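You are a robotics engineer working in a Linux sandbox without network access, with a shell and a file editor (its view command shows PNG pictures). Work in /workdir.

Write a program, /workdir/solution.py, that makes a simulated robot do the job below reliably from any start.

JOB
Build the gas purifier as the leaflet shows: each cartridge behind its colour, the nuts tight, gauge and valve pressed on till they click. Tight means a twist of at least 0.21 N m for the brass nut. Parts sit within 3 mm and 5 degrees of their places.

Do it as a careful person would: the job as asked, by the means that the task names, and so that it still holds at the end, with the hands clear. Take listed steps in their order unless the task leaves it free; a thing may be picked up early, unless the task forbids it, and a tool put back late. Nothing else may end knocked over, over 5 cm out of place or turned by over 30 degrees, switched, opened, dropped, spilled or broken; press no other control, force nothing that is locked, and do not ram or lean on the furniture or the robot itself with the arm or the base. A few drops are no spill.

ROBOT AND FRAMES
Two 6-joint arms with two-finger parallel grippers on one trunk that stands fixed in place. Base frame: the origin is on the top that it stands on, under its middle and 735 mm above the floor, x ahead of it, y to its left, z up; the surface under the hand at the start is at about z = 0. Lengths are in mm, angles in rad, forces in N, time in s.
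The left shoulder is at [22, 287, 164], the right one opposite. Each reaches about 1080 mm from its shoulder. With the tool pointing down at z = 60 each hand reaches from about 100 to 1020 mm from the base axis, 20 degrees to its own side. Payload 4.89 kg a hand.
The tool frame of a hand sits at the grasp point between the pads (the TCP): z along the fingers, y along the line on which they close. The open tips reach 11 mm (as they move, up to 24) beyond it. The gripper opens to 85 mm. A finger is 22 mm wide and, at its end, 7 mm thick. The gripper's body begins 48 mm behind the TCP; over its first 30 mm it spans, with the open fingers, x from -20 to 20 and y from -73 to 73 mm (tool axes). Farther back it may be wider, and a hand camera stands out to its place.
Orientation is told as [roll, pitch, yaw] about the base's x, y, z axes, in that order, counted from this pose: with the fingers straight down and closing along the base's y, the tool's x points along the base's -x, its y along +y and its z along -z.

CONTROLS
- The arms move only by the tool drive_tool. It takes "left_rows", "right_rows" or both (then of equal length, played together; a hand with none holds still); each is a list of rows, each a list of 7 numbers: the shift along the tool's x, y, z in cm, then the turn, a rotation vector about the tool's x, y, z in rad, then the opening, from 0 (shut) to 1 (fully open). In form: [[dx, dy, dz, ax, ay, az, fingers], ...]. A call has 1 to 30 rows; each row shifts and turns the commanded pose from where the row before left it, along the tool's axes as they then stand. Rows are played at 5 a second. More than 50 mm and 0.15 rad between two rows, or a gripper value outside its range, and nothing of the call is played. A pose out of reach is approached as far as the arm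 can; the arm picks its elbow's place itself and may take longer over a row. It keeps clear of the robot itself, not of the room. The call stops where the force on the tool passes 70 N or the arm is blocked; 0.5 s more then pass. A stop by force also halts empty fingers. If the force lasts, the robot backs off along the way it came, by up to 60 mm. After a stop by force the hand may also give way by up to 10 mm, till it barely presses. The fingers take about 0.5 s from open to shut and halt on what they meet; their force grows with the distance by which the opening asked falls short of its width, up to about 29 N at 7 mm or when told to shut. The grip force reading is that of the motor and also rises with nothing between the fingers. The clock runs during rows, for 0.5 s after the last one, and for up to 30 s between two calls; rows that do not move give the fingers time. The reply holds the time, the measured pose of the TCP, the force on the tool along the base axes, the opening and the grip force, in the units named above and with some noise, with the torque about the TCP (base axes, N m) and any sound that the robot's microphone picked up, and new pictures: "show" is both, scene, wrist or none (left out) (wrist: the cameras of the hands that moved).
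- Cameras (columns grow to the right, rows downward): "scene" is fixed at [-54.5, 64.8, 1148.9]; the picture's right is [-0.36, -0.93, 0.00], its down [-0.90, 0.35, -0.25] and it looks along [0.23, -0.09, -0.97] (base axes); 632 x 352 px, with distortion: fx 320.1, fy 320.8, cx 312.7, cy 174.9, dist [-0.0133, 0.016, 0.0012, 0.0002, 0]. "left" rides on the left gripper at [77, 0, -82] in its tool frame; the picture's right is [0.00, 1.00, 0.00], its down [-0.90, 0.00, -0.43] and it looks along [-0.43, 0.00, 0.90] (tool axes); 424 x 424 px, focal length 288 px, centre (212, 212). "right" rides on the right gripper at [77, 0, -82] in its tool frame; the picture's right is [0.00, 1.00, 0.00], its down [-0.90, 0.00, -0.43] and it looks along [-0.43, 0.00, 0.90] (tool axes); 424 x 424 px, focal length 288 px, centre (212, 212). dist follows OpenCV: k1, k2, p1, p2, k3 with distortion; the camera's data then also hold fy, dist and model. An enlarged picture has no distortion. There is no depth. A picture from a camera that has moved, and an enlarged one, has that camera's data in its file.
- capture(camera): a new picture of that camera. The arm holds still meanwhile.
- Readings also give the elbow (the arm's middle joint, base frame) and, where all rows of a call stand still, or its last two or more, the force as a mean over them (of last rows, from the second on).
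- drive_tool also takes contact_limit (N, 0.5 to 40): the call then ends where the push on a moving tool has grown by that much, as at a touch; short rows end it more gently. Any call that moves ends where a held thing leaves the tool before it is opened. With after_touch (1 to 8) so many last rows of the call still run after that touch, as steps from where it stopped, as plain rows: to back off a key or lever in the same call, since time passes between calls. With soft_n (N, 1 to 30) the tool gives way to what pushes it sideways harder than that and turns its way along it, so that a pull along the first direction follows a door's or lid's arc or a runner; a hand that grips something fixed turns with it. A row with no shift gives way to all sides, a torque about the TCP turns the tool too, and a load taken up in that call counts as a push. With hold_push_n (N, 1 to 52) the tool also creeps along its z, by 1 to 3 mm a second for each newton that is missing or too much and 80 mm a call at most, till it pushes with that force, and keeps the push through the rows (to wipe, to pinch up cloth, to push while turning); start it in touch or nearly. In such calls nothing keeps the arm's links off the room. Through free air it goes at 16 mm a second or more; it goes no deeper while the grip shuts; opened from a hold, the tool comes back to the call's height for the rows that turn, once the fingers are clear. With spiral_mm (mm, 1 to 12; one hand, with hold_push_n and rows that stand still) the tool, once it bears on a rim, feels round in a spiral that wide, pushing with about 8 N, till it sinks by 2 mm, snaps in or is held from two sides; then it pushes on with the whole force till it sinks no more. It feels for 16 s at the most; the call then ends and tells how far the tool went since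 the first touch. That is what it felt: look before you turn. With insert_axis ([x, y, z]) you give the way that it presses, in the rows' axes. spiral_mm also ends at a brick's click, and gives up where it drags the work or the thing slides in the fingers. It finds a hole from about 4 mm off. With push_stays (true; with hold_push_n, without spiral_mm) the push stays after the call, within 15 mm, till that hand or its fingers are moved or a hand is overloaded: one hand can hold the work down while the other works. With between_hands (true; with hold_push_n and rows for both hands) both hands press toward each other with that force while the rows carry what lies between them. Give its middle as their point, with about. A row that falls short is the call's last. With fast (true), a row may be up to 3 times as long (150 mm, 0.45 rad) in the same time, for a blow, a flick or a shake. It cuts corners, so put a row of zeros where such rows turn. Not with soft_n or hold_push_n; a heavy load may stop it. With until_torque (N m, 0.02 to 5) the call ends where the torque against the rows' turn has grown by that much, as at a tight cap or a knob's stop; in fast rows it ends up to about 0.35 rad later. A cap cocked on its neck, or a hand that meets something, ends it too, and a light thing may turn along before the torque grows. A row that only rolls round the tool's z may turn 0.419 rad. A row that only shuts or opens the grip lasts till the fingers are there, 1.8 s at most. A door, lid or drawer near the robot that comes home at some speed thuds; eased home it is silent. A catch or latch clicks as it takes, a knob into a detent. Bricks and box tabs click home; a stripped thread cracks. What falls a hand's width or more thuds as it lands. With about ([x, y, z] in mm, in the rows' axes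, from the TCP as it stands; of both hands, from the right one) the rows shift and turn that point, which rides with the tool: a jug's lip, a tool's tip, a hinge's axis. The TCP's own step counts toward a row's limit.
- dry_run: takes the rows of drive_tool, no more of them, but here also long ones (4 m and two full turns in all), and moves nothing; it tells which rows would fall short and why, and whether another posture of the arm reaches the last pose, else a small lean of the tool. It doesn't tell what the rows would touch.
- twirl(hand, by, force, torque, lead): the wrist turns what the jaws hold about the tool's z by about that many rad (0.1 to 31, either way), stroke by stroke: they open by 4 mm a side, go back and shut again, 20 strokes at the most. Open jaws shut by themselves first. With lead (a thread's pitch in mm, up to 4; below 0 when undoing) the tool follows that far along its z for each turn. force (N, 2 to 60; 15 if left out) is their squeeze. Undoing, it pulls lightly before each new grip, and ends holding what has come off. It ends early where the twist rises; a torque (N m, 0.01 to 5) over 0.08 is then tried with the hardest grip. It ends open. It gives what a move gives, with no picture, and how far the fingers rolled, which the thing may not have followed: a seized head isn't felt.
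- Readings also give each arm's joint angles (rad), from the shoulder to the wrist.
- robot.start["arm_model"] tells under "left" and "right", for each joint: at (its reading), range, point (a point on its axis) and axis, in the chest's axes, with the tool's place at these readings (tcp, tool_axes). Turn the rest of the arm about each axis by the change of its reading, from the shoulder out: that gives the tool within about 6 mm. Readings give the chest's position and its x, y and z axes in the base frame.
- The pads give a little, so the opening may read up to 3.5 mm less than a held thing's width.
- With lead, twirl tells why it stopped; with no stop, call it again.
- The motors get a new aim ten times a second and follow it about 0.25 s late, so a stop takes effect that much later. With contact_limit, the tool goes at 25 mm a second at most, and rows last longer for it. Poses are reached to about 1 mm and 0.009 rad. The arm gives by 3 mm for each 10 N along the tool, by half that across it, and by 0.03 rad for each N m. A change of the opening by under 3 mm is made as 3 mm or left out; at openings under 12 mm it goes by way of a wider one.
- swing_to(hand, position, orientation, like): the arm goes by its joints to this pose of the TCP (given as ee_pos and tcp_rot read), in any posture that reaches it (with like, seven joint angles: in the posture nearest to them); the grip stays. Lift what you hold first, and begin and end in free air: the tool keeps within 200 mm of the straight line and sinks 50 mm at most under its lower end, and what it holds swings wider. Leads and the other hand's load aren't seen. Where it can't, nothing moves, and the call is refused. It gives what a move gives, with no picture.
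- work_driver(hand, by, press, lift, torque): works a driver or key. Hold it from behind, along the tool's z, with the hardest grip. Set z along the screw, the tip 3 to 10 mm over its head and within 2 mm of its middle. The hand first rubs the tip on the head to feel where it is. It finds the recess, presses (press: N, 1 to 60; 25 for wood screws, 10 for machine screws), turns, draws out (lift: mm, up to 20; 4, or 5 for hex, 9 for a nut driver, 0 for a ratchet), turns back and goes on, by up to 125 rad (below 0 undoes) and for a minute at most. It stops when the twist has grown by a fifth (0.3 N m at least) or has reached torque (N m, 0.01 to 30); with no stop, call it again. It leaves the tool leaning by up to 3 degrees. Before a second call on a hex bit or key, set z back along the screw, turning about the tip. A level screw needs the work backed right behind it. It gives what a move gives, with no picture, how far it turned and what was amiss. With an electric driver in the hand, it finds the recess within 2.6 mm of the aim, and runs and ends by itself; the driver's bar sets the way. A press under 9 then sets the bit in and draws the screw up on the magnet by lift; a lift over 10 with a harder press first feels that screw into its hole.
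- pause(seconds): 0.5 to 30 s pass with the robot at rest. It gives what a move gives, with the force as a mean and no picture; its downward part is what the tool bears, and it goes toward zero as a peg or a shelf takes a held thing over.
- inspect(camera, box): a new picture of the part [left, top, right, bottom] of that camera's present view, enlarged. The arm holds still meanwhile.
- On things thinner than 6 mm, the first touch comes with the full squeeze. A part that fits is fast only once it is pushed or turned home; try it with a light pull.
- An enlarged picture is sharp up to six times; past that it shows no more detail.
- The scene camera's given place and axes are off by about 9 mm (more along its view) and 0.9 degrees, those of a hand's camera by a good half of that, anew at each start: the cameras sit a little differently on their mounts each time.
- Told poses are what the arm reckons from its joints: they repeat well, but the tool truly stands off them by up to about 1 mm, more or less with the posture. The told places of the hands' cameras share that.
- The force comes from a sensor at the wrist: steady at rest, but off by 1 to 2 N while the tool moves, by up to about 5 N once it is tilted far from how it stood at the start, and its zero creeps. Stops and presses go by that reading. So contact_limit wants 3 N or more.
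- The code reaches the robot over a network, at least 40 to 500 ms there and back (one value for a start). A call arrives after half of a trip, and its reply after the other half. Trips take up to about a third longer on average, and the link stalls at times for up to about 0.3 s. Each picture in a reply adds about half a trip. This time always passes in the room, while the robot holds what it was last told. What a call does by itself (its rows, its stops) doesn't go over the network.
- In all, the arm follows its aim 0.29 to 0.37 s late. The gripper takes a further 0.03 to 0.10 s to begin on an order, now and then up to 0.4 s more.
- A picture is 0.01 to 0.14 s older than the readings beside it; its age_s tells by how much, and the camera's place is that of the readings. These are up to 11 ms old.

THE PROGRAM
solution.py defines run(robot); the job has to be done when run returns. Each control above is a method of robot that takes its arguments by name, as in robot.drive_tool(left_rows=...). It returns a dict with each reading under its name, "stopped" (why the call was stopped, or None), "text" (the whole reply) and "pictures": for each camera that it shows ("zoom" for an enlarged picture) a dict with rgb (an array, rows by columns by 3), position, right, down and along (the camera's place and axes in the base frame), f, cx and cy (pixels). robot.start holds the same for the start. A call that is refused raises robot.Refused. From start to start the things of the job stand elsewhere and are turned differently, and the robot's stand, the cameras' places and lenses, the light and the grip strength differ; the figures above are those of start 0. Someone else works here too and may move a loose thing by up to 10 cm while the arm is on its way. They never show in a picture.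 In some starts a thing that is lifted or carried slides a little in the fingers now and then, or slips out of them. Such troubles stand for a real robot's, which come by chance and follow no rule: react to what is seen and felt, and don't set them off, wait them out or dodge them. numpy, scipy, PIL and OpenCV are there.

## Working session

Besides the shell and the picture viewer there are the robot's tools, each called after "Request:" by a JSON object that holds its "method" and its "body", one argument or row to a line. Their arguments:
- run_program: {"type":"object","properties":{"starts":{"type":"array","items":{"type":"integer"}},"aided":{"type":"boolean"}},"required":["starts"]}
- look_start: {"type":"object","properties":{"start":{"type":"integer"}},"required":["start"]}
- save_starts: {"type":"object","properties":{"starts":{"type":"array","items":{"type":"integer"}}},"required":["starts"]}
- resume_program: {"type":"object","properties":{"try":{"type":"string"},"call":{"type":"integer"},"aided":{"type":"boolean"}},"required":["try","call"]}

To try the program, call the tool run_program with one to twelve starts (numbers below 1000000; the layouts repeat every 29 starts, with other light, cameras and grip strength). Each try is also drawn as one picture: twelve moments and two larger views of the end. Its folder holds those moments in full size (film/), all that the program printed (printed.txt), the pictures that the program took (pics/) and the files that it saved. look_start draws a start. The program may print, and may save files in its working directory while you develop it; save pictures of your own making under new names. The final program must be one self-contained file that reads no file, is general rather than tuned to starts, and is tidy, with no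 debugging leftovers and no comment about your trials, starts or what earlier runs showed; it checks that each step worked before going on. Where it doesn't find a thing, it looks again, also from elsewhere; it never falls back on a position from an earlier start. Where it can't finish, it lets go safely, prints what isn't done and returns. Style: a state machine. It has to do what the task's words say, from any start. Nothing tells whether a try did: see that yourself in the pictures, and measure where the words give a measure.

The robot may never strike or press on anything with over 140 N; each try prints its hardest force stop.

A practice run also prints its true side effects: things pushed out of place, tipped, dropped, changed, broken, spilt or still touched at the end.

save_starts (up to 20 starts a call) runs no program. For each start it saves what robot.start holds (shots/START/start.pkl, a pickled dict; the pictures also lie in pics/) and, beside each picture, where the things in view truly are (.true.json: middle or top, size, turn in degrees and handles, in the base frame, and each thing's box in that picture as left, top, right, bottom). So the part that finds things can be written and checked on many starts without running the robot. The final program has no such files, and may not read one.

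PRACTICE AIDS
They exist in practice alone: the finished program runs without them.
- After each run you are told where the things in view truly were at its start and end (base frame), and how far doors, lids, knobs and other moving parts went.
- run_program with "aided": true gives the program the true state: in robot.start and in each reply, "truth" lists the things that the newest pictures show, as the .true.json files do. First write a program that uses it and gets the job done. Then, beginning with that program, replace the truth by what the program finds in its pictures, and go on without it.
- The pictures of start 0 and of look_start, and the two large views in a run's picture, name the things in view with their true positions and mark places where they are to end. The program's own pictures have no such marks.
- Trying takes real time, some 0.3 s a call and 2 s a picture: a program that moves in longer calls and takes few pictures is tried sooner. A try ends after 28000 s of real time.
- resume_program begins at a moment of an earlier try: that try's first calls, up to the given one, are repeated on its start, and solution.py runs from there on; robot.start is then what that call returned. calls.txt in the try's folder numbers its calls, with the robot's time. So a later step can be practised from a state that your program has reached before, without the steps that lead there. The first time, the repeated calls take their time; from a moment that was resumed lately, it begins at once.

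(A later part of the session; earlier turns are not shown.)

Request:
{"method": "run_program", "body": {
  "starts": [204,210,211,212,213,214,215,216,217,218],
  "aided": true
}}

```text
start 204: the program ran to its end; ended at 1425 s after 545 calls; force stops 0; side effects: none; picture: runs/037_start204/film.png
truly, at the start (base frame, mm): drying cartridge middle [198.0, 338.0, 42.0], turned -99.0 degrees; column sleeve middle [405.0, -104.0, 50.0], turned -95.0 degrees; column lid middle [127.0, -64.0, 11.0], turned 28.0 degrees; oxygen cartridge middle [333.0, 501.0, 42.0], turned 77.0 degrees; column sleeve middle [525.0, 332.0, 50.0], turned -111.0 degrees; column lid middle [264.0, -376.0, 11.0], turned 81.0 degrees; carbon cartridge middle [353.0, 241.0, 42.0], turned -98.0 degrees; column sleeve middle [170.0, 199.0, 50.0], turned 58.0 degrees; column lid middle [142.0, -157.0, 11.0], turned 178.0 degrees; brass nut middle [270.0, -184.0, 9.0], turned 167.0 degrees; brass nut middle [301.0, -277.0, 9.0], turned -60.0 degrees; brass nut middle [156.0, -294.0, 9.0], turned -80.0 degrees; pressure gauge middle [334.0, -194.0, 18.0], turned -154.0 degrees; relief valve middle [461.0, -259.0, 14.0], turned 92.0 degrees; purifier leaflet middle [580.0, 5.0, 133.0], turned -88.0 degrees; strontium ball middle [580.0, 725.0, 27.0], turned 180.0 degrees
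truly, at the end (base frame, mm): drying cartridge middle [303.0, 109.0, 80.0], turned -145.0 degrees; column sleeve middle [304.0, -51.0, 80.0], turned -65.0 degrees; column lid middle [304.0, 30.0, 133.0], turned -2.0 degrees; oxygen cartridge middle [305.0, 29.0, 80.0], turned -132.0 degrees; column sleeve middle [304.0, 30.0, 80.0], turned 144.0 degrees; column lid middle [304.0, -50.0, 133.0], turned 157.0 degrees; carbon cartridge middle [304.0, -51.0, 80.0], turned -112.0 degrees; column sleeve middle [303.0, 110.0, 80.0], turned 42.0 degrees; column lid middle [303.0, 110.0, 133.0], turned -167.0 degrees; brass nut middle [304.0, 30.0, 152.0], turned 147.0 degrees; brass nut middle [304.0, 110.0, 152.0], turned -67.0 degrees; brass nut middle [304.0, -50.0, 152.0], turned 167.0 degrees; pressure gauge middle [240.0, 70.0, 53.0], turned -170.0 degrees; relief valve middle [240.0, -10.0, 55.0], turned 149.0 degrees
grasp: the brass nut slipped out of the fingers
The purifier is built.

start 210: the program ran to its end; ended at 1574 s after 720 calls; force stops 0; side effects: none; picture: runs/037_start210/film.png
truly, at the start (base frame, mm): drying cartridge middle [357.0, 244.0, 42.0], turned -52.0 degrees; column sleeve middle [185.0, -126.0, 50.0], turned -37.0 degrees; column lid middle [314.0, -439.0, 11.0], turned 116.0 degrees; oxygen cartridge middle [225.0, 259.0, 42.0], turned 30.0 degrees; column sleeve middle [164.0, 90.0, 50.0], turned 41.0 degrees; column lid middle [304.0, -352.0, 11.0], turned -53.0 degrees; carbon cartridge middle [255.0, 84.0, 42.0], turned -5.0 degrees; column sleeve middle [412.0, 168.0, 50.0], turned -9.0 degrees; column lid middle [394.0, -192.0, 11.0], turned 101.0 degrees; brass nut middle [171.0, -262.0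, 9.0], turned -15.0 degrees; brass nut middle [238.0, -344.0, 9.0], turned -99.0 degrees; brass nut middle [149.0, -313.0, 9.0], turned -98.0 degrees; pressure gauge middle [361.0, -274.0, 18.0], turned 167.0 degrees; relief valve middle [472.0, -359.0, 14.0], turned 45.0 degrees; purifier leaflet middle [578.0, -81.0, 133.0], turned -89.0 degrees
truly, at the end (base frame, mm): 
carry: the carbon cartridge slipped out of the fingers
carry: the sleeve slipped out of the fingers
carry: the lid slipped out of the fingers
The purifier is built.

start 211: the program ran to its end; ended at 1703 s after 757 calls; force stops 0; side effects: gp sleeve2 was dropped, not set down; gp drying was dropped, not set down; gp valve was dropped, not set down; picture: runs/037_start211/film.png
truly, at the start (base frame, mm): drying cartridge middle [268.0, 171.0, 42.0], turned 11.0 degrees; column sleeve middle [343.0, 70.0, 50.0], turned 79.0 degrees; column lid middle [525.0, -289.0, 11.0], turned -87.0 degrees; oxygen cartridge middle [228.0, 268.0, 42.0], turned -104.0 degrees; column sleeve middle [113.0, 93.0, 50.0], turned 37.0 degrees; column lid middle [135.0, -72.0, 11.0], turned -47.0 degrees; carbon cartridge middle [172.0, 4.0, 42.0], turned 89.0 degrees; column sleeve middle [269.0, 350.0, 50.0], turned -52.0 degrees; brass nut middle [252.0, -345.0, 9.0], turned -54.0 degrees; brass nut middle [380.0, -327.0, 9.0], turned 76.0 degrees; pressure gauge middle [420.0, -267.0, 18.0], turned 48.0 degrees; relief valve middle [373.0, -429.0, 20.0], turned -100.0 degrees; pellet case middle [620.0, -520.0, 9.0], turned -8.0 degrees; purifier leaflet middle [573.0, 10.0, 133.0], turned -86.0 degrees; brown sample box right lid wing middle [792.0, -475.0, 2.0],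 turned to 0.0 degrees (shut 90.0, open 0.0); brown sample box lid flap middle [705.0, -570.0, 2.0], turned to 0.0 degrees (shut 90.0, open 0.0)
truly, at the end (base frame, mm): drying cartridge middle [304.0, -40.0, 80.0], turned 18.0 degrees; column sleeve middle [304.0, -120.0, 80.0], turned 141.0 degrees; column lid middle [304.0, -200.0, 133.0], turned -57.0 degrees; oxygen cartridge middle [303.0, -120.0, 80.0], turned -120.0 degrees; column sleeve middle [303.0, -40.0, 80.0], turned 23.0 degrees; column lid middle [304.0, -120.0, 133.0], turned -78.0 degrees; carbon cartridge middle [304.0, -200.0, 80.0], turned 45.0 degrees; column sleeve middle [305.0, -201.0, 80.0], turned -67.0 degrees; column lid middle [304.0, -40.0, 133.0], turned -64.0 degrees; brass nut middle [304.0, -120.0, 152.0], turned 85.0 degrees; brass nut middle [304.0, -200.0, 152.0], turned -74.0 degrees; brass nut middle [304.0, -40.0, 152.0], turned 46.0 degrees; pressure gauge middle [240.0, -80.0, 53.0], turned 30.0 degrees; relief valve middle [240.0, -160.0, 55.0], turned 172.0 degrees
truly, parts that move: brown sample box right lid wing turns from 90 (shut) to 0 (open) degrees: 0 at the start, 0 to 0 on the way, 0 at the end; brown sample box lid flap turns from 90 (shut) to 0 (open) degrees: 0 at the start, 0 to 0 on the way, 0 at the end
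carry: the drying cartridge slipped out of the fingers
carry: the sleeve slipped out of the fingers
carry: the sleeve has shifted in the fingers
carry: the relief valve slipped out of the fingers
carry: the relief valve slipped out of the fingers
grasp: the relief valve slipped out of the fingers
The purifier is built.

start 212: the program ran to its end; ended at 742 s after 359 calls; force stops 0; side effects: none; picture: runs/037_start212/film.png
truly, at the start (base frame, mm): drying cartridge middle [192.0, 35.0, 42.0], turned -58.0 degrees; column sleeve middle [73.0, -92.0, 50.0], turned -179.0 degrees; column lid middle [168.0, -34.0, 11.0], turned -21.0 degrees; oxygen cartridge middle [311.0, 265.0, 42.0], turned 56.0 degrees; column sleeve middle [306.0, 90.0, 50.0], turned 54.0 degrees; column lid middle [501.0, -409.0, 11.0], turned -128.0 degrees; carbon cartridge middle [216.0, 96.0, 42.0], turned -83.0 degrees; column sleeve middle [400.0, 26.0, 50.0], turned -168.0 degrees; column lid middle [379.0, -218.0, 11.0], turned -140.0 degrees; brass nut middle [118.0, -222.0, 9.0], turned -62.0 degrees; brass nut middle [239.0, -390.0, 9.0], turned -118.0 degrees; brass nut middle [290.0, -477.0, 9.0], turned -125.0 degrees; pressure gauge middle [311.0, -342.0, 18.0], turned -122.0 degrees; relief valve middle [323.0, -409.0, 14.0], turned 163.0 degrees; purifier leaflet middle [575.0, -93.0, 133.0], turned -99.0 degrees; pellet case middle [620.0, -520.0, 9.0], turned -8.0 degrees
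truly, at the end (base frame, mm): drying cartridge middle [303.0, -39.0, 80.0], turned -98.0 degrees; column sleeve middle [304.0, -41.0, 80.0], turned 158.0 degrees; column lid middle [168.0, -34.0, 11.0], turned -21.0 degrees; oxygen cartridge middle [304.0, -120.0, 80.0], turned 71.0 degrees; column sleeve middle [306.0, 49.0, 39.0], turned 22.0 degrees; column lid middle [501.0, -409.0, 11.0], turned -128.0 degrees; carbon cartridge middle [304.0, -200.0, 80.0], turned -157.0 degrees; column sleeve middle [304.0, -120.0, 80.0], turned -123.0 degrees; column lid middle [379.0, -218.0, 11.0], turned -140.0 degrees; brass nut middle [118.0, -222.0, 9.0], turned -62.0 degrees; brass nut middle [239.0, -390.0, 9.0], turned -118.0 degrees; brass nut middle [290.0, -477.0, 9.0], turned -125.0 degrees; pressure gauge middle [311.0, -342.0, 18.0], turned -122.0 degrees; relief valve middle [323.0, -409.0, 14.0], turned 163.0 degrees
truly, parts that move: brown sample box lid flap turns from 90 (shut) to 0 (open) degrees: 0 at the start, 0 to 0 on the way, 0 at the end; brown sample box right lid wing turns from 90 (shut) to 0 (open) degrees: 0 at the start, 0 to 0 on the way, 0 at the end
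carry: the drying cartridge slipped out of the fingers
carry: the sleeve slipped out of the fingers
Not done: sleeve, lid, lid, lid, brass nut, brass nut, brass nut, relief valve, gauge.

start 213: the program ran to its end; ended at 604 s after 317 calls; force stops 0; side effects: none; picture: runs/037_start213/film.png
truly, at the start (base frame, mm): drying cartridge middle [167.0, 219.0, 42.0], turned -122.0 degrees; column sleeve middle [125.0, -114.0, 50.0], turned 137.0 degrees; column lid middle [435.0, -414.0, 11.0], turned 16.0 degrees; oxygen cartridge middle [297.0, 309.0, 42.0], turned -59.0 degrees; column sleeve middle [99.0, 100.0, 50.0], turned -67.0 degrees; column lid middle [324.0, -424.0, 11.0], turned -139.0 degrees; carbon cartridge middle [111.0, 17.0, 42.0], turned -61.0 degrees; column sleeve middle [416.0, 336.0, 50.0], turned 165.0 degrees; column lid middle [45.0, -246.0, 11.0], turned 20.0 degrees; brass nut middle [272.0, -331.0, 9.0], turned -79.0 degrees; pressure gauge middle [484.0, -274.0, 18.0], turned -136.0 degrees; relief valve middle [342.0, -347.0, 20.0], turned -56.0 degrees; pellet case middle [620.0, -470.0, 9.0], turned -8.0 degrees; purifier leaflet middle [546.0, 39.0, 133.0], turned -101.0 degrees; brown sample box right lid wing middle [792.0, -425.0, 2.0], turned to 0.0 degrees (shut 90.0, open 0.0); box leaflet middle [930.0, -261.0, 133.0], turned 0.0 degrees
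truly, at the end (base frame, mm): drying cartridge middle [304.0, 11.0, 80.0], turned -8.0 degrees; column sleeve middle [304.0, 11.0, 80.0], turned 137.0 degrees; column lid middle [435.0, -414.0, 11.0], turned 16.0 degrees; oxygen cartridge middle [304.0, -69.0, 80.0], turned -74.0 degrees; column sleeve middle [304.0, -69.0, 80.0], turned -97.0 degrees; column lid middle [324.0, -424.0, 11.0], turned -139.0 degrees; carbon cartridge middle [304.0, -149.0, 80.0], turned -76.0 degrees; column sleeve middle [187.0, 362.0, 24.0], turned -46.0 degrees; column lid middle [45.0, -246.0, 11.0], turned 20.0 degrees; brass nut middle [142.0, -230.0, 9.0], turned 163.0 degrees; brass nut middle [272.0, -331.0, 9.0], turned -79.0 degrees; brass nut middle [206.0, -335.0, 9.0], turned -156.0 degrees; pressure gauge middle [484.0, -274.0, 18.0], turned -136.0 degrees; relief valve middle [342.0, -347.0, 20.0], turned -56.0 degrees
truly, parts that move: brown sample box right lid wing turns from 90 (shut) to 0 (open) degrees: 0 at the start, 0 to 0 on the way, 0 at the end; brown sample box lid flap turns from 90 (shut) to 0 (open) degrees: 0 at the start, 0 to 0 on the way, 0 at the end
carry: the drying cartridge slipped out of the fingers
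carry: the sleeve slipped out of the fingers
Not done: sleeve, lid, lid, lid, brass nut, brass nut, brass nut, relief valve, gauge.

start 214: the program ran to its end; ended at 929 s after 354 calls; force stops 0; side effects: none; picture: runs/037_start214/film.png
truly, at the start (base frame, mm): drying cartridge middle [103.0, 243.0, 42.0], turned -104.0 degrees; column sleeve middle [404.0, 115.0, 50.0], turned 167.0 degrees; column lid middle [323.0, -276.0, 11.0], turned 107.0 degrees; oxygen cartridge middle [334.0, 333.0, 42.0], turned -126.0 degrees; column sleeve middle [442.0, 321.0, 50.0], turned -90.0 degrees; column lid middle [157.0, -304.0, 11.0], turned -78.0 degrees; carbon cartridge middle [357.0, 229.0, 42.0], turned 18.0 degrees; column sleeve middle [132.0, 62.0, 50.0], turned 117.0 degrees; brass nut middle [195.0, -140.0, 9.0], turned -53.0 degrees; brass nut middle [191.0, -207.0, 9.0], turned -98.0 degrees; brass nut middle [230.0, -318.0, 9.0], turned -105.0 degrees; pressure gauge middle [313.0, -195.0, 18.0], turned 12.0 degrees; relief valve middle [397.0, -152.0, 20.0], turned -126.0 degrees; pellet case middle [620.0, -370.0, 9.0], turned -8.0 degrees; brown sample box right lid wing middle [792.0, -325.0, 2.0], turned to 0.0 degrees (shut 90.0, open 0.0); brown sample box lid flap middle [705.0, -420.0, 2.0], turned to 0.0 degrees (shut 90.0, open 0.0)
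truly, at the end (base frame, mm): drying cartridge middle [304.0, 109.0, 80.0], turned -163.0 degrees; column sleeve middle [304.0, 30.0, 80.0], turned -177.0 degrees; column lid middle [323.0, -276.0, 11.0], turned 107.0 degrees; oxygen cartridge middle [304.0, 31.0, 80.0], turned -112.0 degrees; column sleeve middle [304.0, 111.0, 80.0], turned -87.0 degrees; column lid middle [157.0, -304.0, 11.0], turned -78.0 degrees; carbon cartridge middle [304.0, -51.0, 80.0], turned 86.0 degrees; column sleeve middle [275.0, -14.0, 80.0], turned 157.0 degrees; column lid middle [194.0, -456.0, 11.0], turned 122.0 degrees; brass nut middle [195.0, -140.0, 9.0], turned -53.0 degrees; brass nut middle [191.0, -207.0, 9.0], turned -98.0 degrees; brass nut middle [230.0, -318.0, 9.0], turned -105.0 degrees; pressure gauge middle [313.0, -195.0, 18.0], turned 12.0 degrees; relief valve middle [397.0, -152.0, 20.0], turned -126.0 degrees
truly, parts that move: brown sample box right lid wing turns from 90 (shut) to 0 (open) degrees: 0 at the start, 0 to 0 on the way, 0 at the end; brown sample box lid flap turns from 90 (shut) to 0 (open) degrees: 0 at the start, 0 to 0 on the way, 0 at the end; brown sample box right back ear turns from 90 (shut) to 0 (open) degrees: 0 at the start, 0 to 0 on the way, 0 at the end
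carry: the carbon cartridge slipped out of the fingers
carry: the sleeve slipped out of the fingers
Not done: sleeve, lid, lid, lid, brass nut, brass nut, brass nut, relief valve, gauge.

start 215: the program ran to its end; ended at 1649 s after 635 calls; force stops 0; side effects: gp nut0 on the floor; picture: runs/037_start215/film.png
truly, at the start (base frame, mm): drying cartridge middle [122.0, 209.0, 42.0], turned -53.0 degrees; column sleeve middle [186.0, -26.0, 50.0], turned 102.0 degrees; column lid middle [75.0, -118.0, 11.0], turned -104.0 degrees; oxygen cartridge middle [251.0, 311.0, 42.0], turned -51.0 degrees; column sleeve middle [319.0, 307.0, 50.0], turned 172.0 degrees; column lid middle [288.0, -502.0, 11.0], turned 80.0 degrees; carbon cartridge middle [298.0, 189.0, 42.0], turned -143.0 degrees; column sleeve middle [100.0, 133.0, 50.0], turned -160.0 degrees; column lid middle [409.0, -70.0, 11.0], turned -76.0 degrees; brass nut middle [218.0, -255.0, 9.0], turned -31.0 degrees; brass nut middle [181.0, -372.0, 9.0], turned -94.0 degrees; brass nut middle [299.0, -413.0, 9.0], turned 41.0 degrees; pressure gauge middle [312.0, -259.0, 18.0], turned -53.0 degrees; relief valve middle [379.0, -338.0, 20.0], turned -68.0 degrees; purifier leaflet middle [583.0, -62.0, 133.0], turned -84.0 degrees
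truly, at the end (base frame, mm): drying cartridge middle [304.0, 11.0, 80.0], turned -113.0 degrees; column sleeve middle [304.0, -70.0, 80.0], turned 101.0 degrees; column lid middle [304.0, 10.0, 133.0], turned -149.0 degrees; oxygen cartridge middle [305.0, -70.0, 80.0], turned -36.0 degrees; column sleeve middle [304.0, 11.0, 80.0], turned 157.0 degrees; column lid middle [304.0, -150.0, 134.0], turned -175.0 degrees; carbon cartridge middle [303.0, -150.0, 80.0], turned -173.0 degrees; column sleeve middle [304.0, -150.0, 80.0], turned -141.0 degrees; column lid middle [304.0, -71.0, 133.0], turned -167.0 degrees; brass nut middle [-590.0, -1661.0, -721.0], turned -94.0 degrees; brass nut middle [304.0, -70.0, 152.0], turned 144.0 degrees; brass nut middle [304.0, 10.0, 152.0], turned 56.0 degrees; pressure gauge middle [312.0, -259.0, 18.0], turned -53.0 degrees; relief valve middle [379.0, -338.0, 20.0], turned -68.0 degrees
truly, parts that move: brown sample box lid flap turns from 90 (shut) to 0 (open) degrees: 0 at the start, 0 to 0 on the way, 0 at the end; brown sample box right lid wing turns from 90 (shut) to 0 (open) degrees: 0 at the start, 0 to 0 on the way, 0 at the end; brown sample box lid turns from 90 (shut) to 0 (open) degrees: 0 at the start, 0 to 0 on the way, 0 at the end; brown sample box left lid wing turns from 90 (shut) to 0 (open) degrees: 0 at the start, 0 to 0 on the way, 0 at the end
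calibrate: the colour labels cannot be read
carry: the sleeve slipped out of the fingers
carry: the brass nut slipped out of the fingers
Not done: brass nut, relief valve, gauge.

start 216: the program ran to its end; ended at 1171 s after 398 calls; force stops 1, the hardest at 70 N; side effects: none; picture: runs/037_start216/film.png
truly, at the start (base frame, mm): drying cartridge middle [391.0, 167.0, 42.0], turned -35.0 degrees; column sleeve middle [186.0, -168.0, 50.0], turned -21.0 degrees; column lid middle [162.0, -501.0, 11.0], turned 107.0 degrees; oxygen cartridge middle [222.0, 253.0, 42.0], turned 70.0 degrees; column sleeve middle [149.0, 18.0, 50.0], turned -119.0 degrees; column lid middle [408.0, -187.0, 11.0], turned 107.0 degrees; carbon cartridge middle [215.0, 104.0, 42.0], turned 64.0 degrees; column sleeve middle [318.0, 285.0, 50.0], turned -19.0 degrees; column lid middle [203.0, -299.0, 11.0], turned -116.0 degrees; brass nut middle [305.0, -302.0, 9.0], turned 60.0 degrees; brass nut middle [223.0, -371.0, 9.0], turned -105.0 degrees; pressure gauge middle [407.0, -302.0, 18.0], turned -56.0 degrees; relief valve middle [286.0, -377.0, 20.0], turned -105.0 degrees; purifier leaflet middle [576.0, -109.0, 133.0], turned -91.0 degrees; pellet case middle [620.0, -470.0, 9.0], turned -8.0 degrees
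truly, at the end (base frame, mm): drying cartridge middle [304.0, 10.0, 80.0], turned -2.0 degrees; column sleeve middle [186.0, -168.0, 50.0], turned -21.0 degrees; column lid middle [162.0, -501.0, 11.0], turned 107.0 degrees; oxygen cartridge middle [304.0, -71.0, 80.0], turned 25.0 degrees; column sleeve middle [149.0, 18.0, 50.0], turned -119.0 degrees; column lid middle [408.0, -187.0, 11.0], turned 107.0 degrees; carbon cartridge middle [244.0, -78.0, 45.0], turned -53.0 degrees; column sleeve middle [318.0, 285.0, 50.0], turned -19.0 degrees; column lid middle [203.0, -299.0, 11.0], turned -116.0 degrees; brass nut middle [305.0, -302.0, 9.0], turned 60.0 degrees; brass nut middle [111.0, -286.0, 9.0], turned -70.0 degrees; brass nut middle [223.0, -371.0, 9.0], turned -105.0 degrees; pressure gauge middle [407.0, -302.0, 18.0], turned -56.0 degrees; relief valve middle [286.0, -377.0, 20.0], turned -105.0 degrees
truly, parts that move: brown sample box lid flap turns from 90 (shut) to 0 (open) degrees: 0 at the start, 0 to 0 on the way, 0 at the end; brown sample box right lid wing turns from 90 (shut) to 0 (open) degrees: 0 at the start, 0 to 0 on the way, 0 at the end; brown sample box right back ear turns from 90 (shut) to 0 (open) degrees: 0 at the start, 0 to 0 on the way, 0 at the end; brown sample box right side turns from 90 (shut) to 0 (open) degrees: -0 at the start, -0 to -0 on the way, -0 at the end
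carry: the carbon cartridge slipped out of the fingers
examine: the left arm was stopped: stopped in row 13 (left hand): the arm was blocked (forearm on something outside); the commanded pose is now the measured one
examine: the left arm was stopped: stopped in row 14 (left hand): the arm was blocked (forearm on something outside); the commanded pose is now the measured one
examine: the left arm was stopped: stopped in row 15 (left hand): the arm was blocked; the commanded pose is now the measured one
examine: the left arm was stopped: stopped in row 19 (left hand): the arm was blocked (forearm on something outside); the commanded pose is now the measured one
examine: the left arm was stopped: stopped in row 14 (left hand): the arm was blocked; the commanded pose is now the measured one
examine: the left arm was stopped: stopped in row 13 (left hand): the arm was blocked; the commanded pose is now the measured one
examine: the left arm was stopped: stopped in row 14 (left hand): the arm was blocked (forearm on something outside); the commanded pose is now the measured one
examine: the left arm was stopped: stopped in row 18 (left hand): the force on the tool passed its limit at 70 N (the readings are from after the stop); the commanded pose is now the measured one
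examine: the left arm was stopped: stopped in row 13 (left hand): the arm was blocked; the commanded pose is now the measured one
examine: the left arm was stopped: stopped in row 15 (left hand): the arm was blocked (forearm on something outside); the commanded pose is now the measured one
examine: the left arm was stopped: stopped in row 16 (left hand): the arm was blocked (forearm on something outside); the commanded pose is now the measured one
examine: the left arm was stopped: stopped in row 19 (left hand): the arm was blocked (forearm on something outside); the commanded pose is now the measured one
examine: the left arm was stopped: stopped in row 14 (left hand): the arm was blocked; the commanded pose is now the measured one
examine: the left arm was stopped: stopped in row 23 (left hand): the arm was blocked (forearm on something outside); the commanded pose is now the measured one
Not done: carbon cartridge, sleeve, sleeve, sleeve, lid, lid, lid, brass nut, brass nut, brass nut, relief valve, gauge.

start 217: the program ran to its end; ended at 328 s after 145 calls; force stops 0; side effects: none; picture: runs/037_start217/film.png
truly, at the start (base frame, mm): drying cartridge middle [210.0, 194.0, 42.0], turned -105.0 degrees; column sleeve middle [85.0, 184.0, 50.0], turned 148.0 degrees; column lid middle [251.0, -525.0, 11.0], turned 82.0 degrees; column sleeve middle [316.0, 206.0, 50.0], turned 27.0 degrees; column lid middle [457.0, -431.0, 11.0], turned -48.0 degrees; carbon cartridge middle [166.0, 8.0, 42.0], turned -76.0 degrees; column sleeve middle [103.0, -59.0, 50.0], turned -11.0 degrees; column lid middle [236.0, -312.0, 11.0], turned 95.0 degrees; brass nut middle [94.0, -227.0, 9.0], turned -63.0 degrees; brass nut middle [174.0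, -278.0, 9.0], turned -170.0 degrees; pressure gauge middle [361.0, -310.0, 18.0], turned -83.0 degrees; relief valve middle [376.0, -405.0, 14.0], turned 94.0 degrees; purifier leaflet middle [540.0, -36.0, 133.0], turned -90.0 degrees; pellet case middle [620.0, -470.0, 9.0], turned -8.0 degrees; brown sample box lid flap middle [705.0, -520.0, 2.0], turned to 0.0 degrees (shut 90.0, open 0.0); wafer case middle [620.0, -590.0, 9.0], turned 6.0 degrees
truly, at the end (base frame, mm): drying cartridge middle [304.0, 11.0, 80.0], turned -120.0 degrees; column sleeve middle [85.0, 184.0, 50.0], turned 148.0 degrees; column lid middle [251.0, -525.0, 11.0], turned 82.0 degrees; oxygen cartridge middle [303.0, -70.0, 80.0], turned 24.0 degrees; column sleeve middle [316.0, 206.0, 50.0], turned 27.0 degrees; column lid middle [457.0, -431.0, 11.0], turned -48.0 degrees; carbon cartridge middle [189.0, -39.0, 15.0], turned 163.0 degrees; column sleeve middle [96.0, -66.0, 50.0], turned -16.0 degrees; column lid middle [236.0, -312.0, 11.0], turned 95.0 degrees; brass nut middle [94.0, -227.0, 9.0], turned -63.0 degrees; brass nut middle [174.0, -278.0, 9.0], turned -170.0 degrees; brass nut middle [172.0, -385.0, 9.0], turned -101.0 degrees; pressure gauge middle [361.0, -310.0, 18.0], turned -83.0 degrees; relief valve middle [376.0, -405.0, 14.0], turned 94.0 degrees
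truly, parts that move: brown sample box lid flap turns from 90 (shut) to 0 (open) degrees: 0 at the start, 0 to 0 on the way, 0 at the end; brown sample box right lid wing turns from 90 (shut) to 0 (open) degrees: 0 at the start, 0 to 0 on the way, 0 at the end
carry: the carbon cartridge slipped out of the fingers
Not done: carbon cartridge, sleeve, sleeve, sleeve, lid, lid, lid, brass nut, brass nut, brass nut, relief valve, gauge.

start 218: the program ran to its end; ended at 2303 s after 995 calls; force stops 0; side effects: gp valve was dropped, not set down; gp gauge was dropped, not set down; gp sleeve2 was dropped, not set down; picture: runs/037_start218/film.png
truly, at the start (base frame, mm): drying cartridge middle [313.0, 258.0, 42.0], turned 164.0 degrees; column sleeve middle [394.0, -80.0, 50.0], turned -17.0 degrees; column lid middle [241.0, -524.0, 11.0], turned -23.0 degrees; oxygen cartridge middle [207.0, 310.0, 42.0], turned -101.0 degrees; column sleeve middle [78.0, 51.0, 50.0], turned -2.0 degrees; column lid middle [331.0, -375.0, 11.0], turned 104.0 degrees; carbon cartridge middle [151.0, 61.0, 42.0], turned -67.0 degrees; column sleeve middle [323.0, 118.0, 50.0], turned 75.0 degrees; column lid middle [322.0, -479.0, 11.0], turned -70.0 degrees; brass nut middle [343.0, -290.0, 9.0], turned -57.0 degrees; brass nut middle [136.0, -324.0, 9.0], turned -61.0 degrees; brass nut middle [197.0, -368.0, 9.0], turned -125.0 degrees; pressure gauge middle [285.0, -269.0, 18.0], turned -90.0 degrees; relief valve middle [458.0, -348.0, 20.0], turned -95.0 degrees; purifier leaflet middle [551.0, -94.0, 133.0], turned -88.0 degrees; pellet case middle [620.0, -470.0, 9.0], turned -8.0 degrees
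truly, at the end (base frame, mm): drying cartridge middle [304.0, 10.0, 80.0], turned 103.0 degrees; column sleeve middle [304.0, -70.0, 80.0], turned 103.0 degrees; column lid middle [304.0, -70.0, 133.0], turned 52.0 degrees; oxygen cartridge middle [304.0, -70.0, 80.0], turned 93.0 degrees; column sleeve middle [304.0, -150.0, 80.0], turned -123.0 degrees; column lid middle [304.0, 9.0, 133.0], turned 165.0 degrees; carbon cartridge middle [305.0, -150.0, 80.0], turned -112.0 degrees; column sleeve middle [305.0, 10.0, 80.0], turned 120.0 degrees; column lid middle [304.0, -150.0, 133.0], turned 50.0 degrees; brass nut middle [304.0, 10.0, 152.0], turned -70.0 degrees; brass nut middle [304.0, -150.0, 152.0], turned -59.0 degrees; brass nut middle [304.0, -70.0, 152.0], turned -179.0 degrees; pressure gauge middle [240.0, -30.0, 53.0], turned -97.0 degrees; relief valve middle [240.0, -110.0, 55.0], turned -113.0 degrees
truly, parts that move: brown sample box lid flap turns from 90 (shut) to 0 (open) degrees: 0 at the start, 0 to 0 on the way, 0 at the end
carry: the oxygen cartridge slipped out of the fingers
carry: the oxygen cartridge slipped out of the fingers
carry: the oxygen cartridge slipped out of the fingers
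carry: the sleeve slipped out of the fingers
carry: the sleeve has shifted in the fingers
carry: the lid slipped out of the fingers
carry: the gauge slipped out of the fingers
grasp: the relief valve slipped out of the fingers
grasp: the gauge slipped out of the fingers
grasp: the gauge slipped out of the fingers
carry: the relief valve slipped out of the fingers
carry: the relief valve slipped out of the fingers
carry: the relief valve slipped out of the fingers
The purifier is built.
```

```bash
cd /workdir; for s in 216 213 217; do echo == $s; awk '/DROP/{f=1} f' runs/037_start$s/log.txt | grep -v "measure_\|feel True" | cut -c1-230 | head -60; done
```

```text
== 216
   DROP cartridge 11 [304.3, -150.3, 255.8]
89 t199 carry TROUBLE the carbon cartridge slipped out of the fingers
91 t204 s37 recover>RELEASE cpu0 
91 t204 s37 release>VERIFY cpu0 
93 t206 s37 verify>CHOOSE cpu1 
98 t213 s40 choose>SEARCH cpu0 
98 t213 s40 search>CHOOSE cpu0 target [304.0, -150.0, 25.0] guesses [] missing ['carbon cartridge']
      truth [('cartridge', [244.0, -78.0, 45.0], 90), ('sleeve', [318.0, 285.0, 50.0], 0)]
100 t218 s41 choose>SEARCH cpu0 
100 t218 s41 search>EXAMINE cpu1 target [304.0, -150.0, 25.0] guesses ['carbon[423.5, -736.0, 0.0]'] missing ['carbon cartridge']
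      truth [('cartridge', [244.0, -78.0, 45.0], 90), ('sleeve', [318.0, 285.0, 50.0], 0)]
103 t230 s42 examine>CHOOSE cpu4 dismissed carbon[423.5, -736.0, 0.0] err [179.5, -658.0, -3.0] tilt 90
112 t255 s45 choose>SEARCH cpu0 
112 t255 s45 search>EXAMINE cpu1 target [192.0, -32.0, 25.0] guesses ['carbon[-95.0, -280.5, 0.0]'] missing ['carbon cartridge']
      truth [('cartridge', [244.0, -78.0, 45.0], 90), ('sleeve', [318.0, 285.0, 50.0], 0)]
115 t266 s46 examine>CHOOSE cpu6 dismissed carbon[-95.0, -280.5, 0.0] err [-339.0, -202.5, -3.0] tilt 90
124 t297 s49 choose>SEARCH cpu0 
124 t297 s49 search>EXAMINE cpu1 target [288.0, -320.0, 25.0] guesses ['carbon[-38.5, 1093.0, 0.0]'] missing ['carbon cartridge']
      truth [('cartridge', [244.0, -78.0, 45.0], 90), ('sleeve', [318.0, 285.0, 50.0], 0)]
     132 drive_tool 325.8 stopped in row 13 (left hand): the arm was blocked (forearm on something outside); the commanded pose is now the measured one ['the left forearm leant on something, up to 58 N']
126 t303 examine TROUBLE the left arm was stopped: stopped in row 13 (left hand): the arm was blocked (forearm on something outside); the commanded pose is now the measured one
133 t328 s51 recover>CHOOSE cpu0 
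133 t328 s51 choose>SEARCH cpu0 
133 t328 s51 search>EXAMINE cpu1 target [480.0, -160.0, 25.0] guesses ['carbon[-38.5, 1093.0, 0.0]'] missing ['carbon cartridge']
      truth [('cartridge', [244.0, -78.0, 45.0], 90), ('sleeve', [318.0, 285.0, 50.0], 0)]
     138 drive_tool 346.5 stopped in row 14 (left hand): the arm was blocked (forearm on something outside); the commanded pose is now the measured one ['the left forearm leant on something, up to 32 N']
     139 drive_tool 348.6  ['the left forearm leant on something, up to 14 N']
136 t336 examine TROUBLE the left arm was stopped: stopped in row 14 (left hand): the arm was blocked (forearm on something outside); the commanded pose is now the measured one
139 t349 s52 recover>CHOOSE cpu0 
139 t349 s52 choose>SEARCH cpu0 
139 t349 s52 search>EXAMINE cpu1 target [160.0, -256.0, 25.0] guesses ['carbon[-38.5, 1093.0, 0.0]'] missing ['carbon cartridge']
      truth [('cartridge', [244.0, -78.0, 45.0], 90), ('sleeve', [318.0, 285.0, 50.0], 0)]
     144 drive_tool 366.0 stopped in row 15 (left hand): the arm was blocked; the commanded pose is now the measured one ['the left forearm leant on something, up to 20 N']
     145 drive_tool 368.0  ['the left forearm leant on something, up to 7 N']
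142 t356 examine TROUBLE the left arm was stopped: stopped in row 15 (left hand): the arm was blocked; the commanded pose is now the measured one
145 t368 s53 recover>CHOOSE cpu0 
145 t368 s53 choose>SEARCH cpu0 
145 t368 s53 search>EXAMINE cpu1 target [256.0, 96.0, 25.0] guesses ['carbon[-38.5, 1093.0, 0.0]'] missing ['carbon cartridge']
      truth [('cartridge', [244.0, -78.0, 45.0], 90), ('sleeve', [318.0, 285.0, 50.0], 0)]
     150 drive_tool 388.5 stopped in row 19 (left hand): the arm was blocked (forearm on something outside); the commanded pose is now the measured one ['the left forearm leant on something, up to 34 N']
     151 drive_tool 391.4  ['the left forearm leant on something, up to 13 N']
148 t377 examine TROUBLE the left arm was stopped: stopped in row 19 (left hand): the arm was blocked (forearm on something outside); the commanded pose is now the measured one
151 t391 s54 recover>CHOOSE cpu0 
151 t391 s54 choose>SEARCH cpu0 
151 t391 s54 search>EXAMINE cpu2 target [64.0, -256.0, 25.0] guesses ['carbon[-38.5, 1093.0, 0.0]'] missing ['carbon cartridge']
      truth [('cartridge', [244.0, -78.0, 45.0], 90), ('sleeve', [318.0, 285.0, 50.0], 0)]
     157 drive_tool 412.2 stopped in row 14 (left hand): the arm was blocked; the commanded pose is now the measured one ['the left forearm leant on something, up to 19 N']
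     158 drive_tool 414.1  ['the left forearm leant on something, up to 10 N']
154 t397 examine TROUBLE the left arm was stopped: stopped in row 14 (left hand): the arm was blocked; the commanded pose is now the measured one
158 t414 s55 recover>CHOOSE cpu0 
158 t414 s55 choose>SEARCH cpu0 
158 t414 s55 search>EXAMINE cpu2 target [64.0, -32.0, 25.0] guesses ['carbon[-38.5, 1093.0, 0.0]'] missing ['carbon cartridge']
      truth [('cartridge', [244.0, -78.0, 45.0], 90), ('sleeve', [318.0, 285.0, 50.0], 0)]
     164 drive_tool 434.8 stopped in row 13 (left hand): the arm was blocked; the commanded pose is now the measured one ['the left forearm leant on something, up to 34 N']
     165 drive_tool 436.7  ['the left forearm leant on something, up to 7 N']
162 t425 examine TROUBLE the left arm was stopped: stopped in row 13 (left hand): the arm was blocked; the commanded pose is now the measured one
165 t437 s56 recover>CHOOSE cpu0 
165 t437 s56 choose>SEARCH cpu0 
165 t437 s56 search>EXAMINE cpu1 target [480.0, 64.0, 25.0] guesses ['carbon[-38.5, 1093.0, 0.0]'] missing ['carbon cartridge']
      truth [('cartridge', [244.0, -78.0, 45.0], 90), ('sleeve', [318.0, 285.0, 50.0], 0)]
== 213
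   DROP cartridge 7 [292.7, 42.1, 250.6]
137 t256 carry TROUBLE the drying cartridge slipped out of the fingers
139 t260 s49 recover>CHOOSE cpu0 
141 t263 s49 choose>SEARCH cpu0 
141 t263 s49 search>EXAMINE cpu0 target [293.0, 42.0, 25.0] guesses ['drying[294.0, 103.0, 15.0][1.0, 0.0, 0.0]'] missing ['drying cartridge']
      truth [('cartridge', [334.0, 103.0, 15.0], 90), ('sleeve', [125.0, -114.0, 50.0], 0)]
143 t265 s50 examine>CHOOSE cpu1 found drying[291.1, 101.4, 15.0][0.998, 0.067, 0.0] err [-1.0, 1.3, 0.0] tilt 90
147 t272 s52 choose>APPROACH cpu1 #5 drying[291.1, 101.4, 15.0][0.998, 0.067, 0.0] right park 0.24 pick z[0.0, 0.0, -1.0] r14/40 -> drying[340.0, 138.0, 15.0][0.0, 1.0, 0.0]
147 t272 s52 approach>GRASP cpu1 drying[291.2, 101.7, 15.0][0.998, 0.067, 0.0]
152 t283 s54 grasp>CARRY cpu0 drying[68.5, 0.0, 22.3][-1.0, -0.0, 0.0] open 29.4
160 t293 s55 carry>SET_DOWN cpu0 drying[68.4, 0.0, 22.4][-1.0, 0.0, -0.001] open 29.4
162 t297 s56 set_down>CHOOSE cpu0 
166 t306 s56 choose>APPROACH cpu2 #6 drying[340.3, 138.4, 15.0][0.0, 1.0, 0.0] right park 0.24 pick z[-0.0, -0.52, -0.85] r24/11 -> drying[340.0, 180.0, 0.0]
166 t306 s56 approach>GRASP cpu2 drying[342.3, 139.9, 15.0][0.001, 1.0, 0.0]
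172 t319 s58 grasp>CARRY cpu0 drying[-59.9, 0.0, 53.1][0.855, -0.0, -0.519] open 30.1
181 t330 s59 carry>SET_DOWN cpu0 drying[-60.1, 0.0, 53.4][0.855, 0.0, -0.519] open 30.1
183 t334 s60 set_down>CHOOSE cpu0 
187 t344 s60 choose>APPROACH cpu0 #7 drying[340.3, 181.1, -0.0] right park 0.24 pick z[0.0, 0.0, -1.0] r40/26 -> (0.0, 80.0)
187 t344 s60 approach>GRASP cpu2 drying[339.4, 183.0, 0.0]
192 t351 s62 grasp>CARRY cpu0 drying[0.0, 0.0, 76.5][0.0, -0.0, -1.0] open 29.4
198 t361 s63 carry>ALIGN cpu1 drying[-0.0, 0.0, 76.5][0.001, 0.0, -1.0] open 29.4
200 t363 s64 align>LOWER cpu0 
201 t364 s64 lower>RELEASE cpu1 drying[303.5, 10.8, 38.5] F[-0.5, 0.5, 0.5]
204 t373 s65 release>VERIFY cpu0 
206 t377 s65 verify>CHOOSE cpu0 
208 t378 s66 choose>APPROACH cpu0 #8 sleeve[124.2, -112.7, 0.0] right park 0.24 pick z[0.0, 0.0, -1.0] r36/31 -> (0.0, 80.0)
208 t378 s66 approach>GRASP cpu2 sleeve[124.4, -113.1, 0.0]
213 t383 s68 grasp>CARRY cpu0 sleeve[0.4, 0.0, 90.0][0.0, -0.0, -1.0] open 46.7
221 t396 s69 carry>ALIGN cpu0 sleeve[0.3, 0.0, 90.0][0.001, 0.0, -1.0] open 46.7
223 t398 s70 align>LOWER cpu0 
224 t399 s70 lower>RELEASE cpu1 sleeve[303.9, 11.0, 29.7] F[0.3, 0.1, 0.5]
227 t408 s71 release>VERIFY cpu0 
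229 t412 s71 verify>CHOOSE cpu0 
231 t413 s72 choose>APPROACH cpu0 #9 sleeve[414.2, 336.5, 0.0] right park 0.24 pick z[0.0, 0.0, -1.0] r40/33 -> (0.0, 0.0)
231 t413 s72 approach>GRASP cpu1 sleeve[415.0, 336.8, 0.0]
236 t419 s74 grasp>CARRY cpu0 sleeve[-0.4, -0.0, 89.8][0.003, 0.0, -1.0] open 46.7
     246 drive_tool 434.4  ['heard: thud']
   DROP sleeve 10 [304.1, -69.7, 267.6]
245 t431 carry TROUBLE the sleeve slipped out of the fingers
247 t436 s75 recover>RELEASE cpu0 
247 t436 s75 release>VERIFY cpu0 
249 t438 s75 verify>CHOOSE cpu1 
254 t446 s78 choose>SEARCH cpu0 
254 t446 s78 search>CHOOSE cpu0 target [304.0, -69.0, 25.0] guesses [] missing ['sleeve']
      truth [('sleeve', [187.0, 362.0, 24.0], 90), ('gauge', [484.0, -274.0, 18.0], 0)]
256 t452 s79 choose>SEARCH cpu0 
256 t452 s79 search>CHOOSE cpu0 target [304.0, -69.0, 25.0] guesses [] missing ['sleeve']
      truth [('sleeve', [187.0, 362.0, 24.0], 90), ('gauge', [484.0, -274.0, 18.0], 0)]
258 t454 s80 choose>SEARCH cpu0 
258 t454 s80 search>CHOOSE cpu1 target [416.0, -64.0, 25.0] guesses [] missing ['sleeve']
      truth [('sleeve', [187.0, 362.0, 24.0], 90), ('gauge', [484.0, -274.0, 18.0], 0)]
260 t458 s81 choose>SEARCH cpu0 
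260 t458 s81 search>CHOOSE cpu1 target [288.0, 96.0, 25.0] guesses [] missing ['sleeve']
      truth [('sleeve', [187.0, 362.0, 24.0], 90), ('gauge', [484.0, -274.0, 18.0], 0)]
262 t464 s82 choose>SEARCH cpu0 
262 t464 s82 search>CHOOSE cpu1 target [416.0, -224.0, 25.0] guesses [] missing ['sleeve']
      truth [('sleeve', [187.0, 362.0, 24.0], 90), ('gauge', [484.0, -274.0, 18.0], 0), ('flap', [704.0, -520.0, 2.0], None)]
264 t470 s83 choose>SEARCH cpu0 
264 t470 s83 search>CHOOSE cpu1 target [96.0, -64.0, 25.0] guesses [] missing ['sleeve']
      truth [('sleeve', [187.0, 362.0, 24.0], 90), ('gauge', [484.0, -274.0, 18.0], 0)]
== 217
   DROP cartridge 1 [228.5, -43.0, 243.2]
83 t189 carry TROUBLE the carbon cartridge slipped out of the fingers
85 t192 s36 recover>CHOOSE cpu0 
86 t193 s36 choose>SEARCH cpu0 
86 t193 s36 search>EXAMINE cpu0 target [228.0, -43.0, 25.0] guesses ['carbon[182.0, -73.0, 0.0]'] missing ['carbon cartridge']
      truth [('sleeve', [316.0, 206.0, 50.0], 0), ('cartridge', [189.0, -39.0, 15.0], 90), ('sleeve', [96.0, -66.0, 50.0], 0)]
88 t195 s37 examine>CHOOSE cpu5 found carbon[176.2, -77.7, 15.0][0.303, 0.953, 0.0] err [-0.1, 1.3, 0.0] tilt 90
94 t207 s40 choose>APPROACH cpu0 #3 oxygen[146.0, 293.5, 0.0] right park 0.55 pick z[0.0, 0.0, -1.0] r15/26 -> (0.0, 0.0)
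94 t207 s40 approach>GRASP cpu1 oxygen[146.1, 292.1, 0.0]
100 t222 s42 grasp>CARRY cpu0 oxygen[0.6, 0.0, 76.2][-0.002, -0.0, -1.0] open 30.0
110 t236 s43 carry>ALIGN cpu0 oxygen[0.4, 0.0, 76.3][0.001, 0.0, -1.0] open 30.0
112 t241 s44 align>LOWER cpu0 
116 t246 s44 lower>RELEASE cpu0 oxygen[303.9, -69.7, 37.8] F[-0.5, 0.3, 0.8]
119 t255 s45 release>VERIFY cpu0 
121 t259 s45 verify>CHOOSE cpu0 
123 t260 s46 choose>APPROACH cpu0 #4 drying[209.5, 196.0, 0.0] right park 0.55 pick z[0.0, 0.0, -1.0] r39/34 -> (0.0, 80.0)
123 t260 s46 approach>GRASP cpu1 drying[209.4, 194.4, 0.0]
128 t266 s48 grasp>CARRY cpu0 drying[-0.4, 0.0, 76.6][-0.0, -0.0, -1.0] open 29.6
134 t275 s49 carry>ALIGN cpu0 drying[-0.5, 0.0, 76.6][0.001, 0.0, -1.0] open 29.6
136 t278 s50 align>LOWER cpu0 
137 t279 s50 lower>RELEASE cpu0 drying[304.0, 10.8, 38.2] F[0.2, 0.5, 0.6]
140 t289 s51 release>VERIFY cpu0 
142 t292 s51 verify>CHOOSE cpu0 
144 t294 s52 choose>WITHDRAW cpu39 
144 t294 s52 withdraw>DONE cpu0 
rss 288 cpu 98
```

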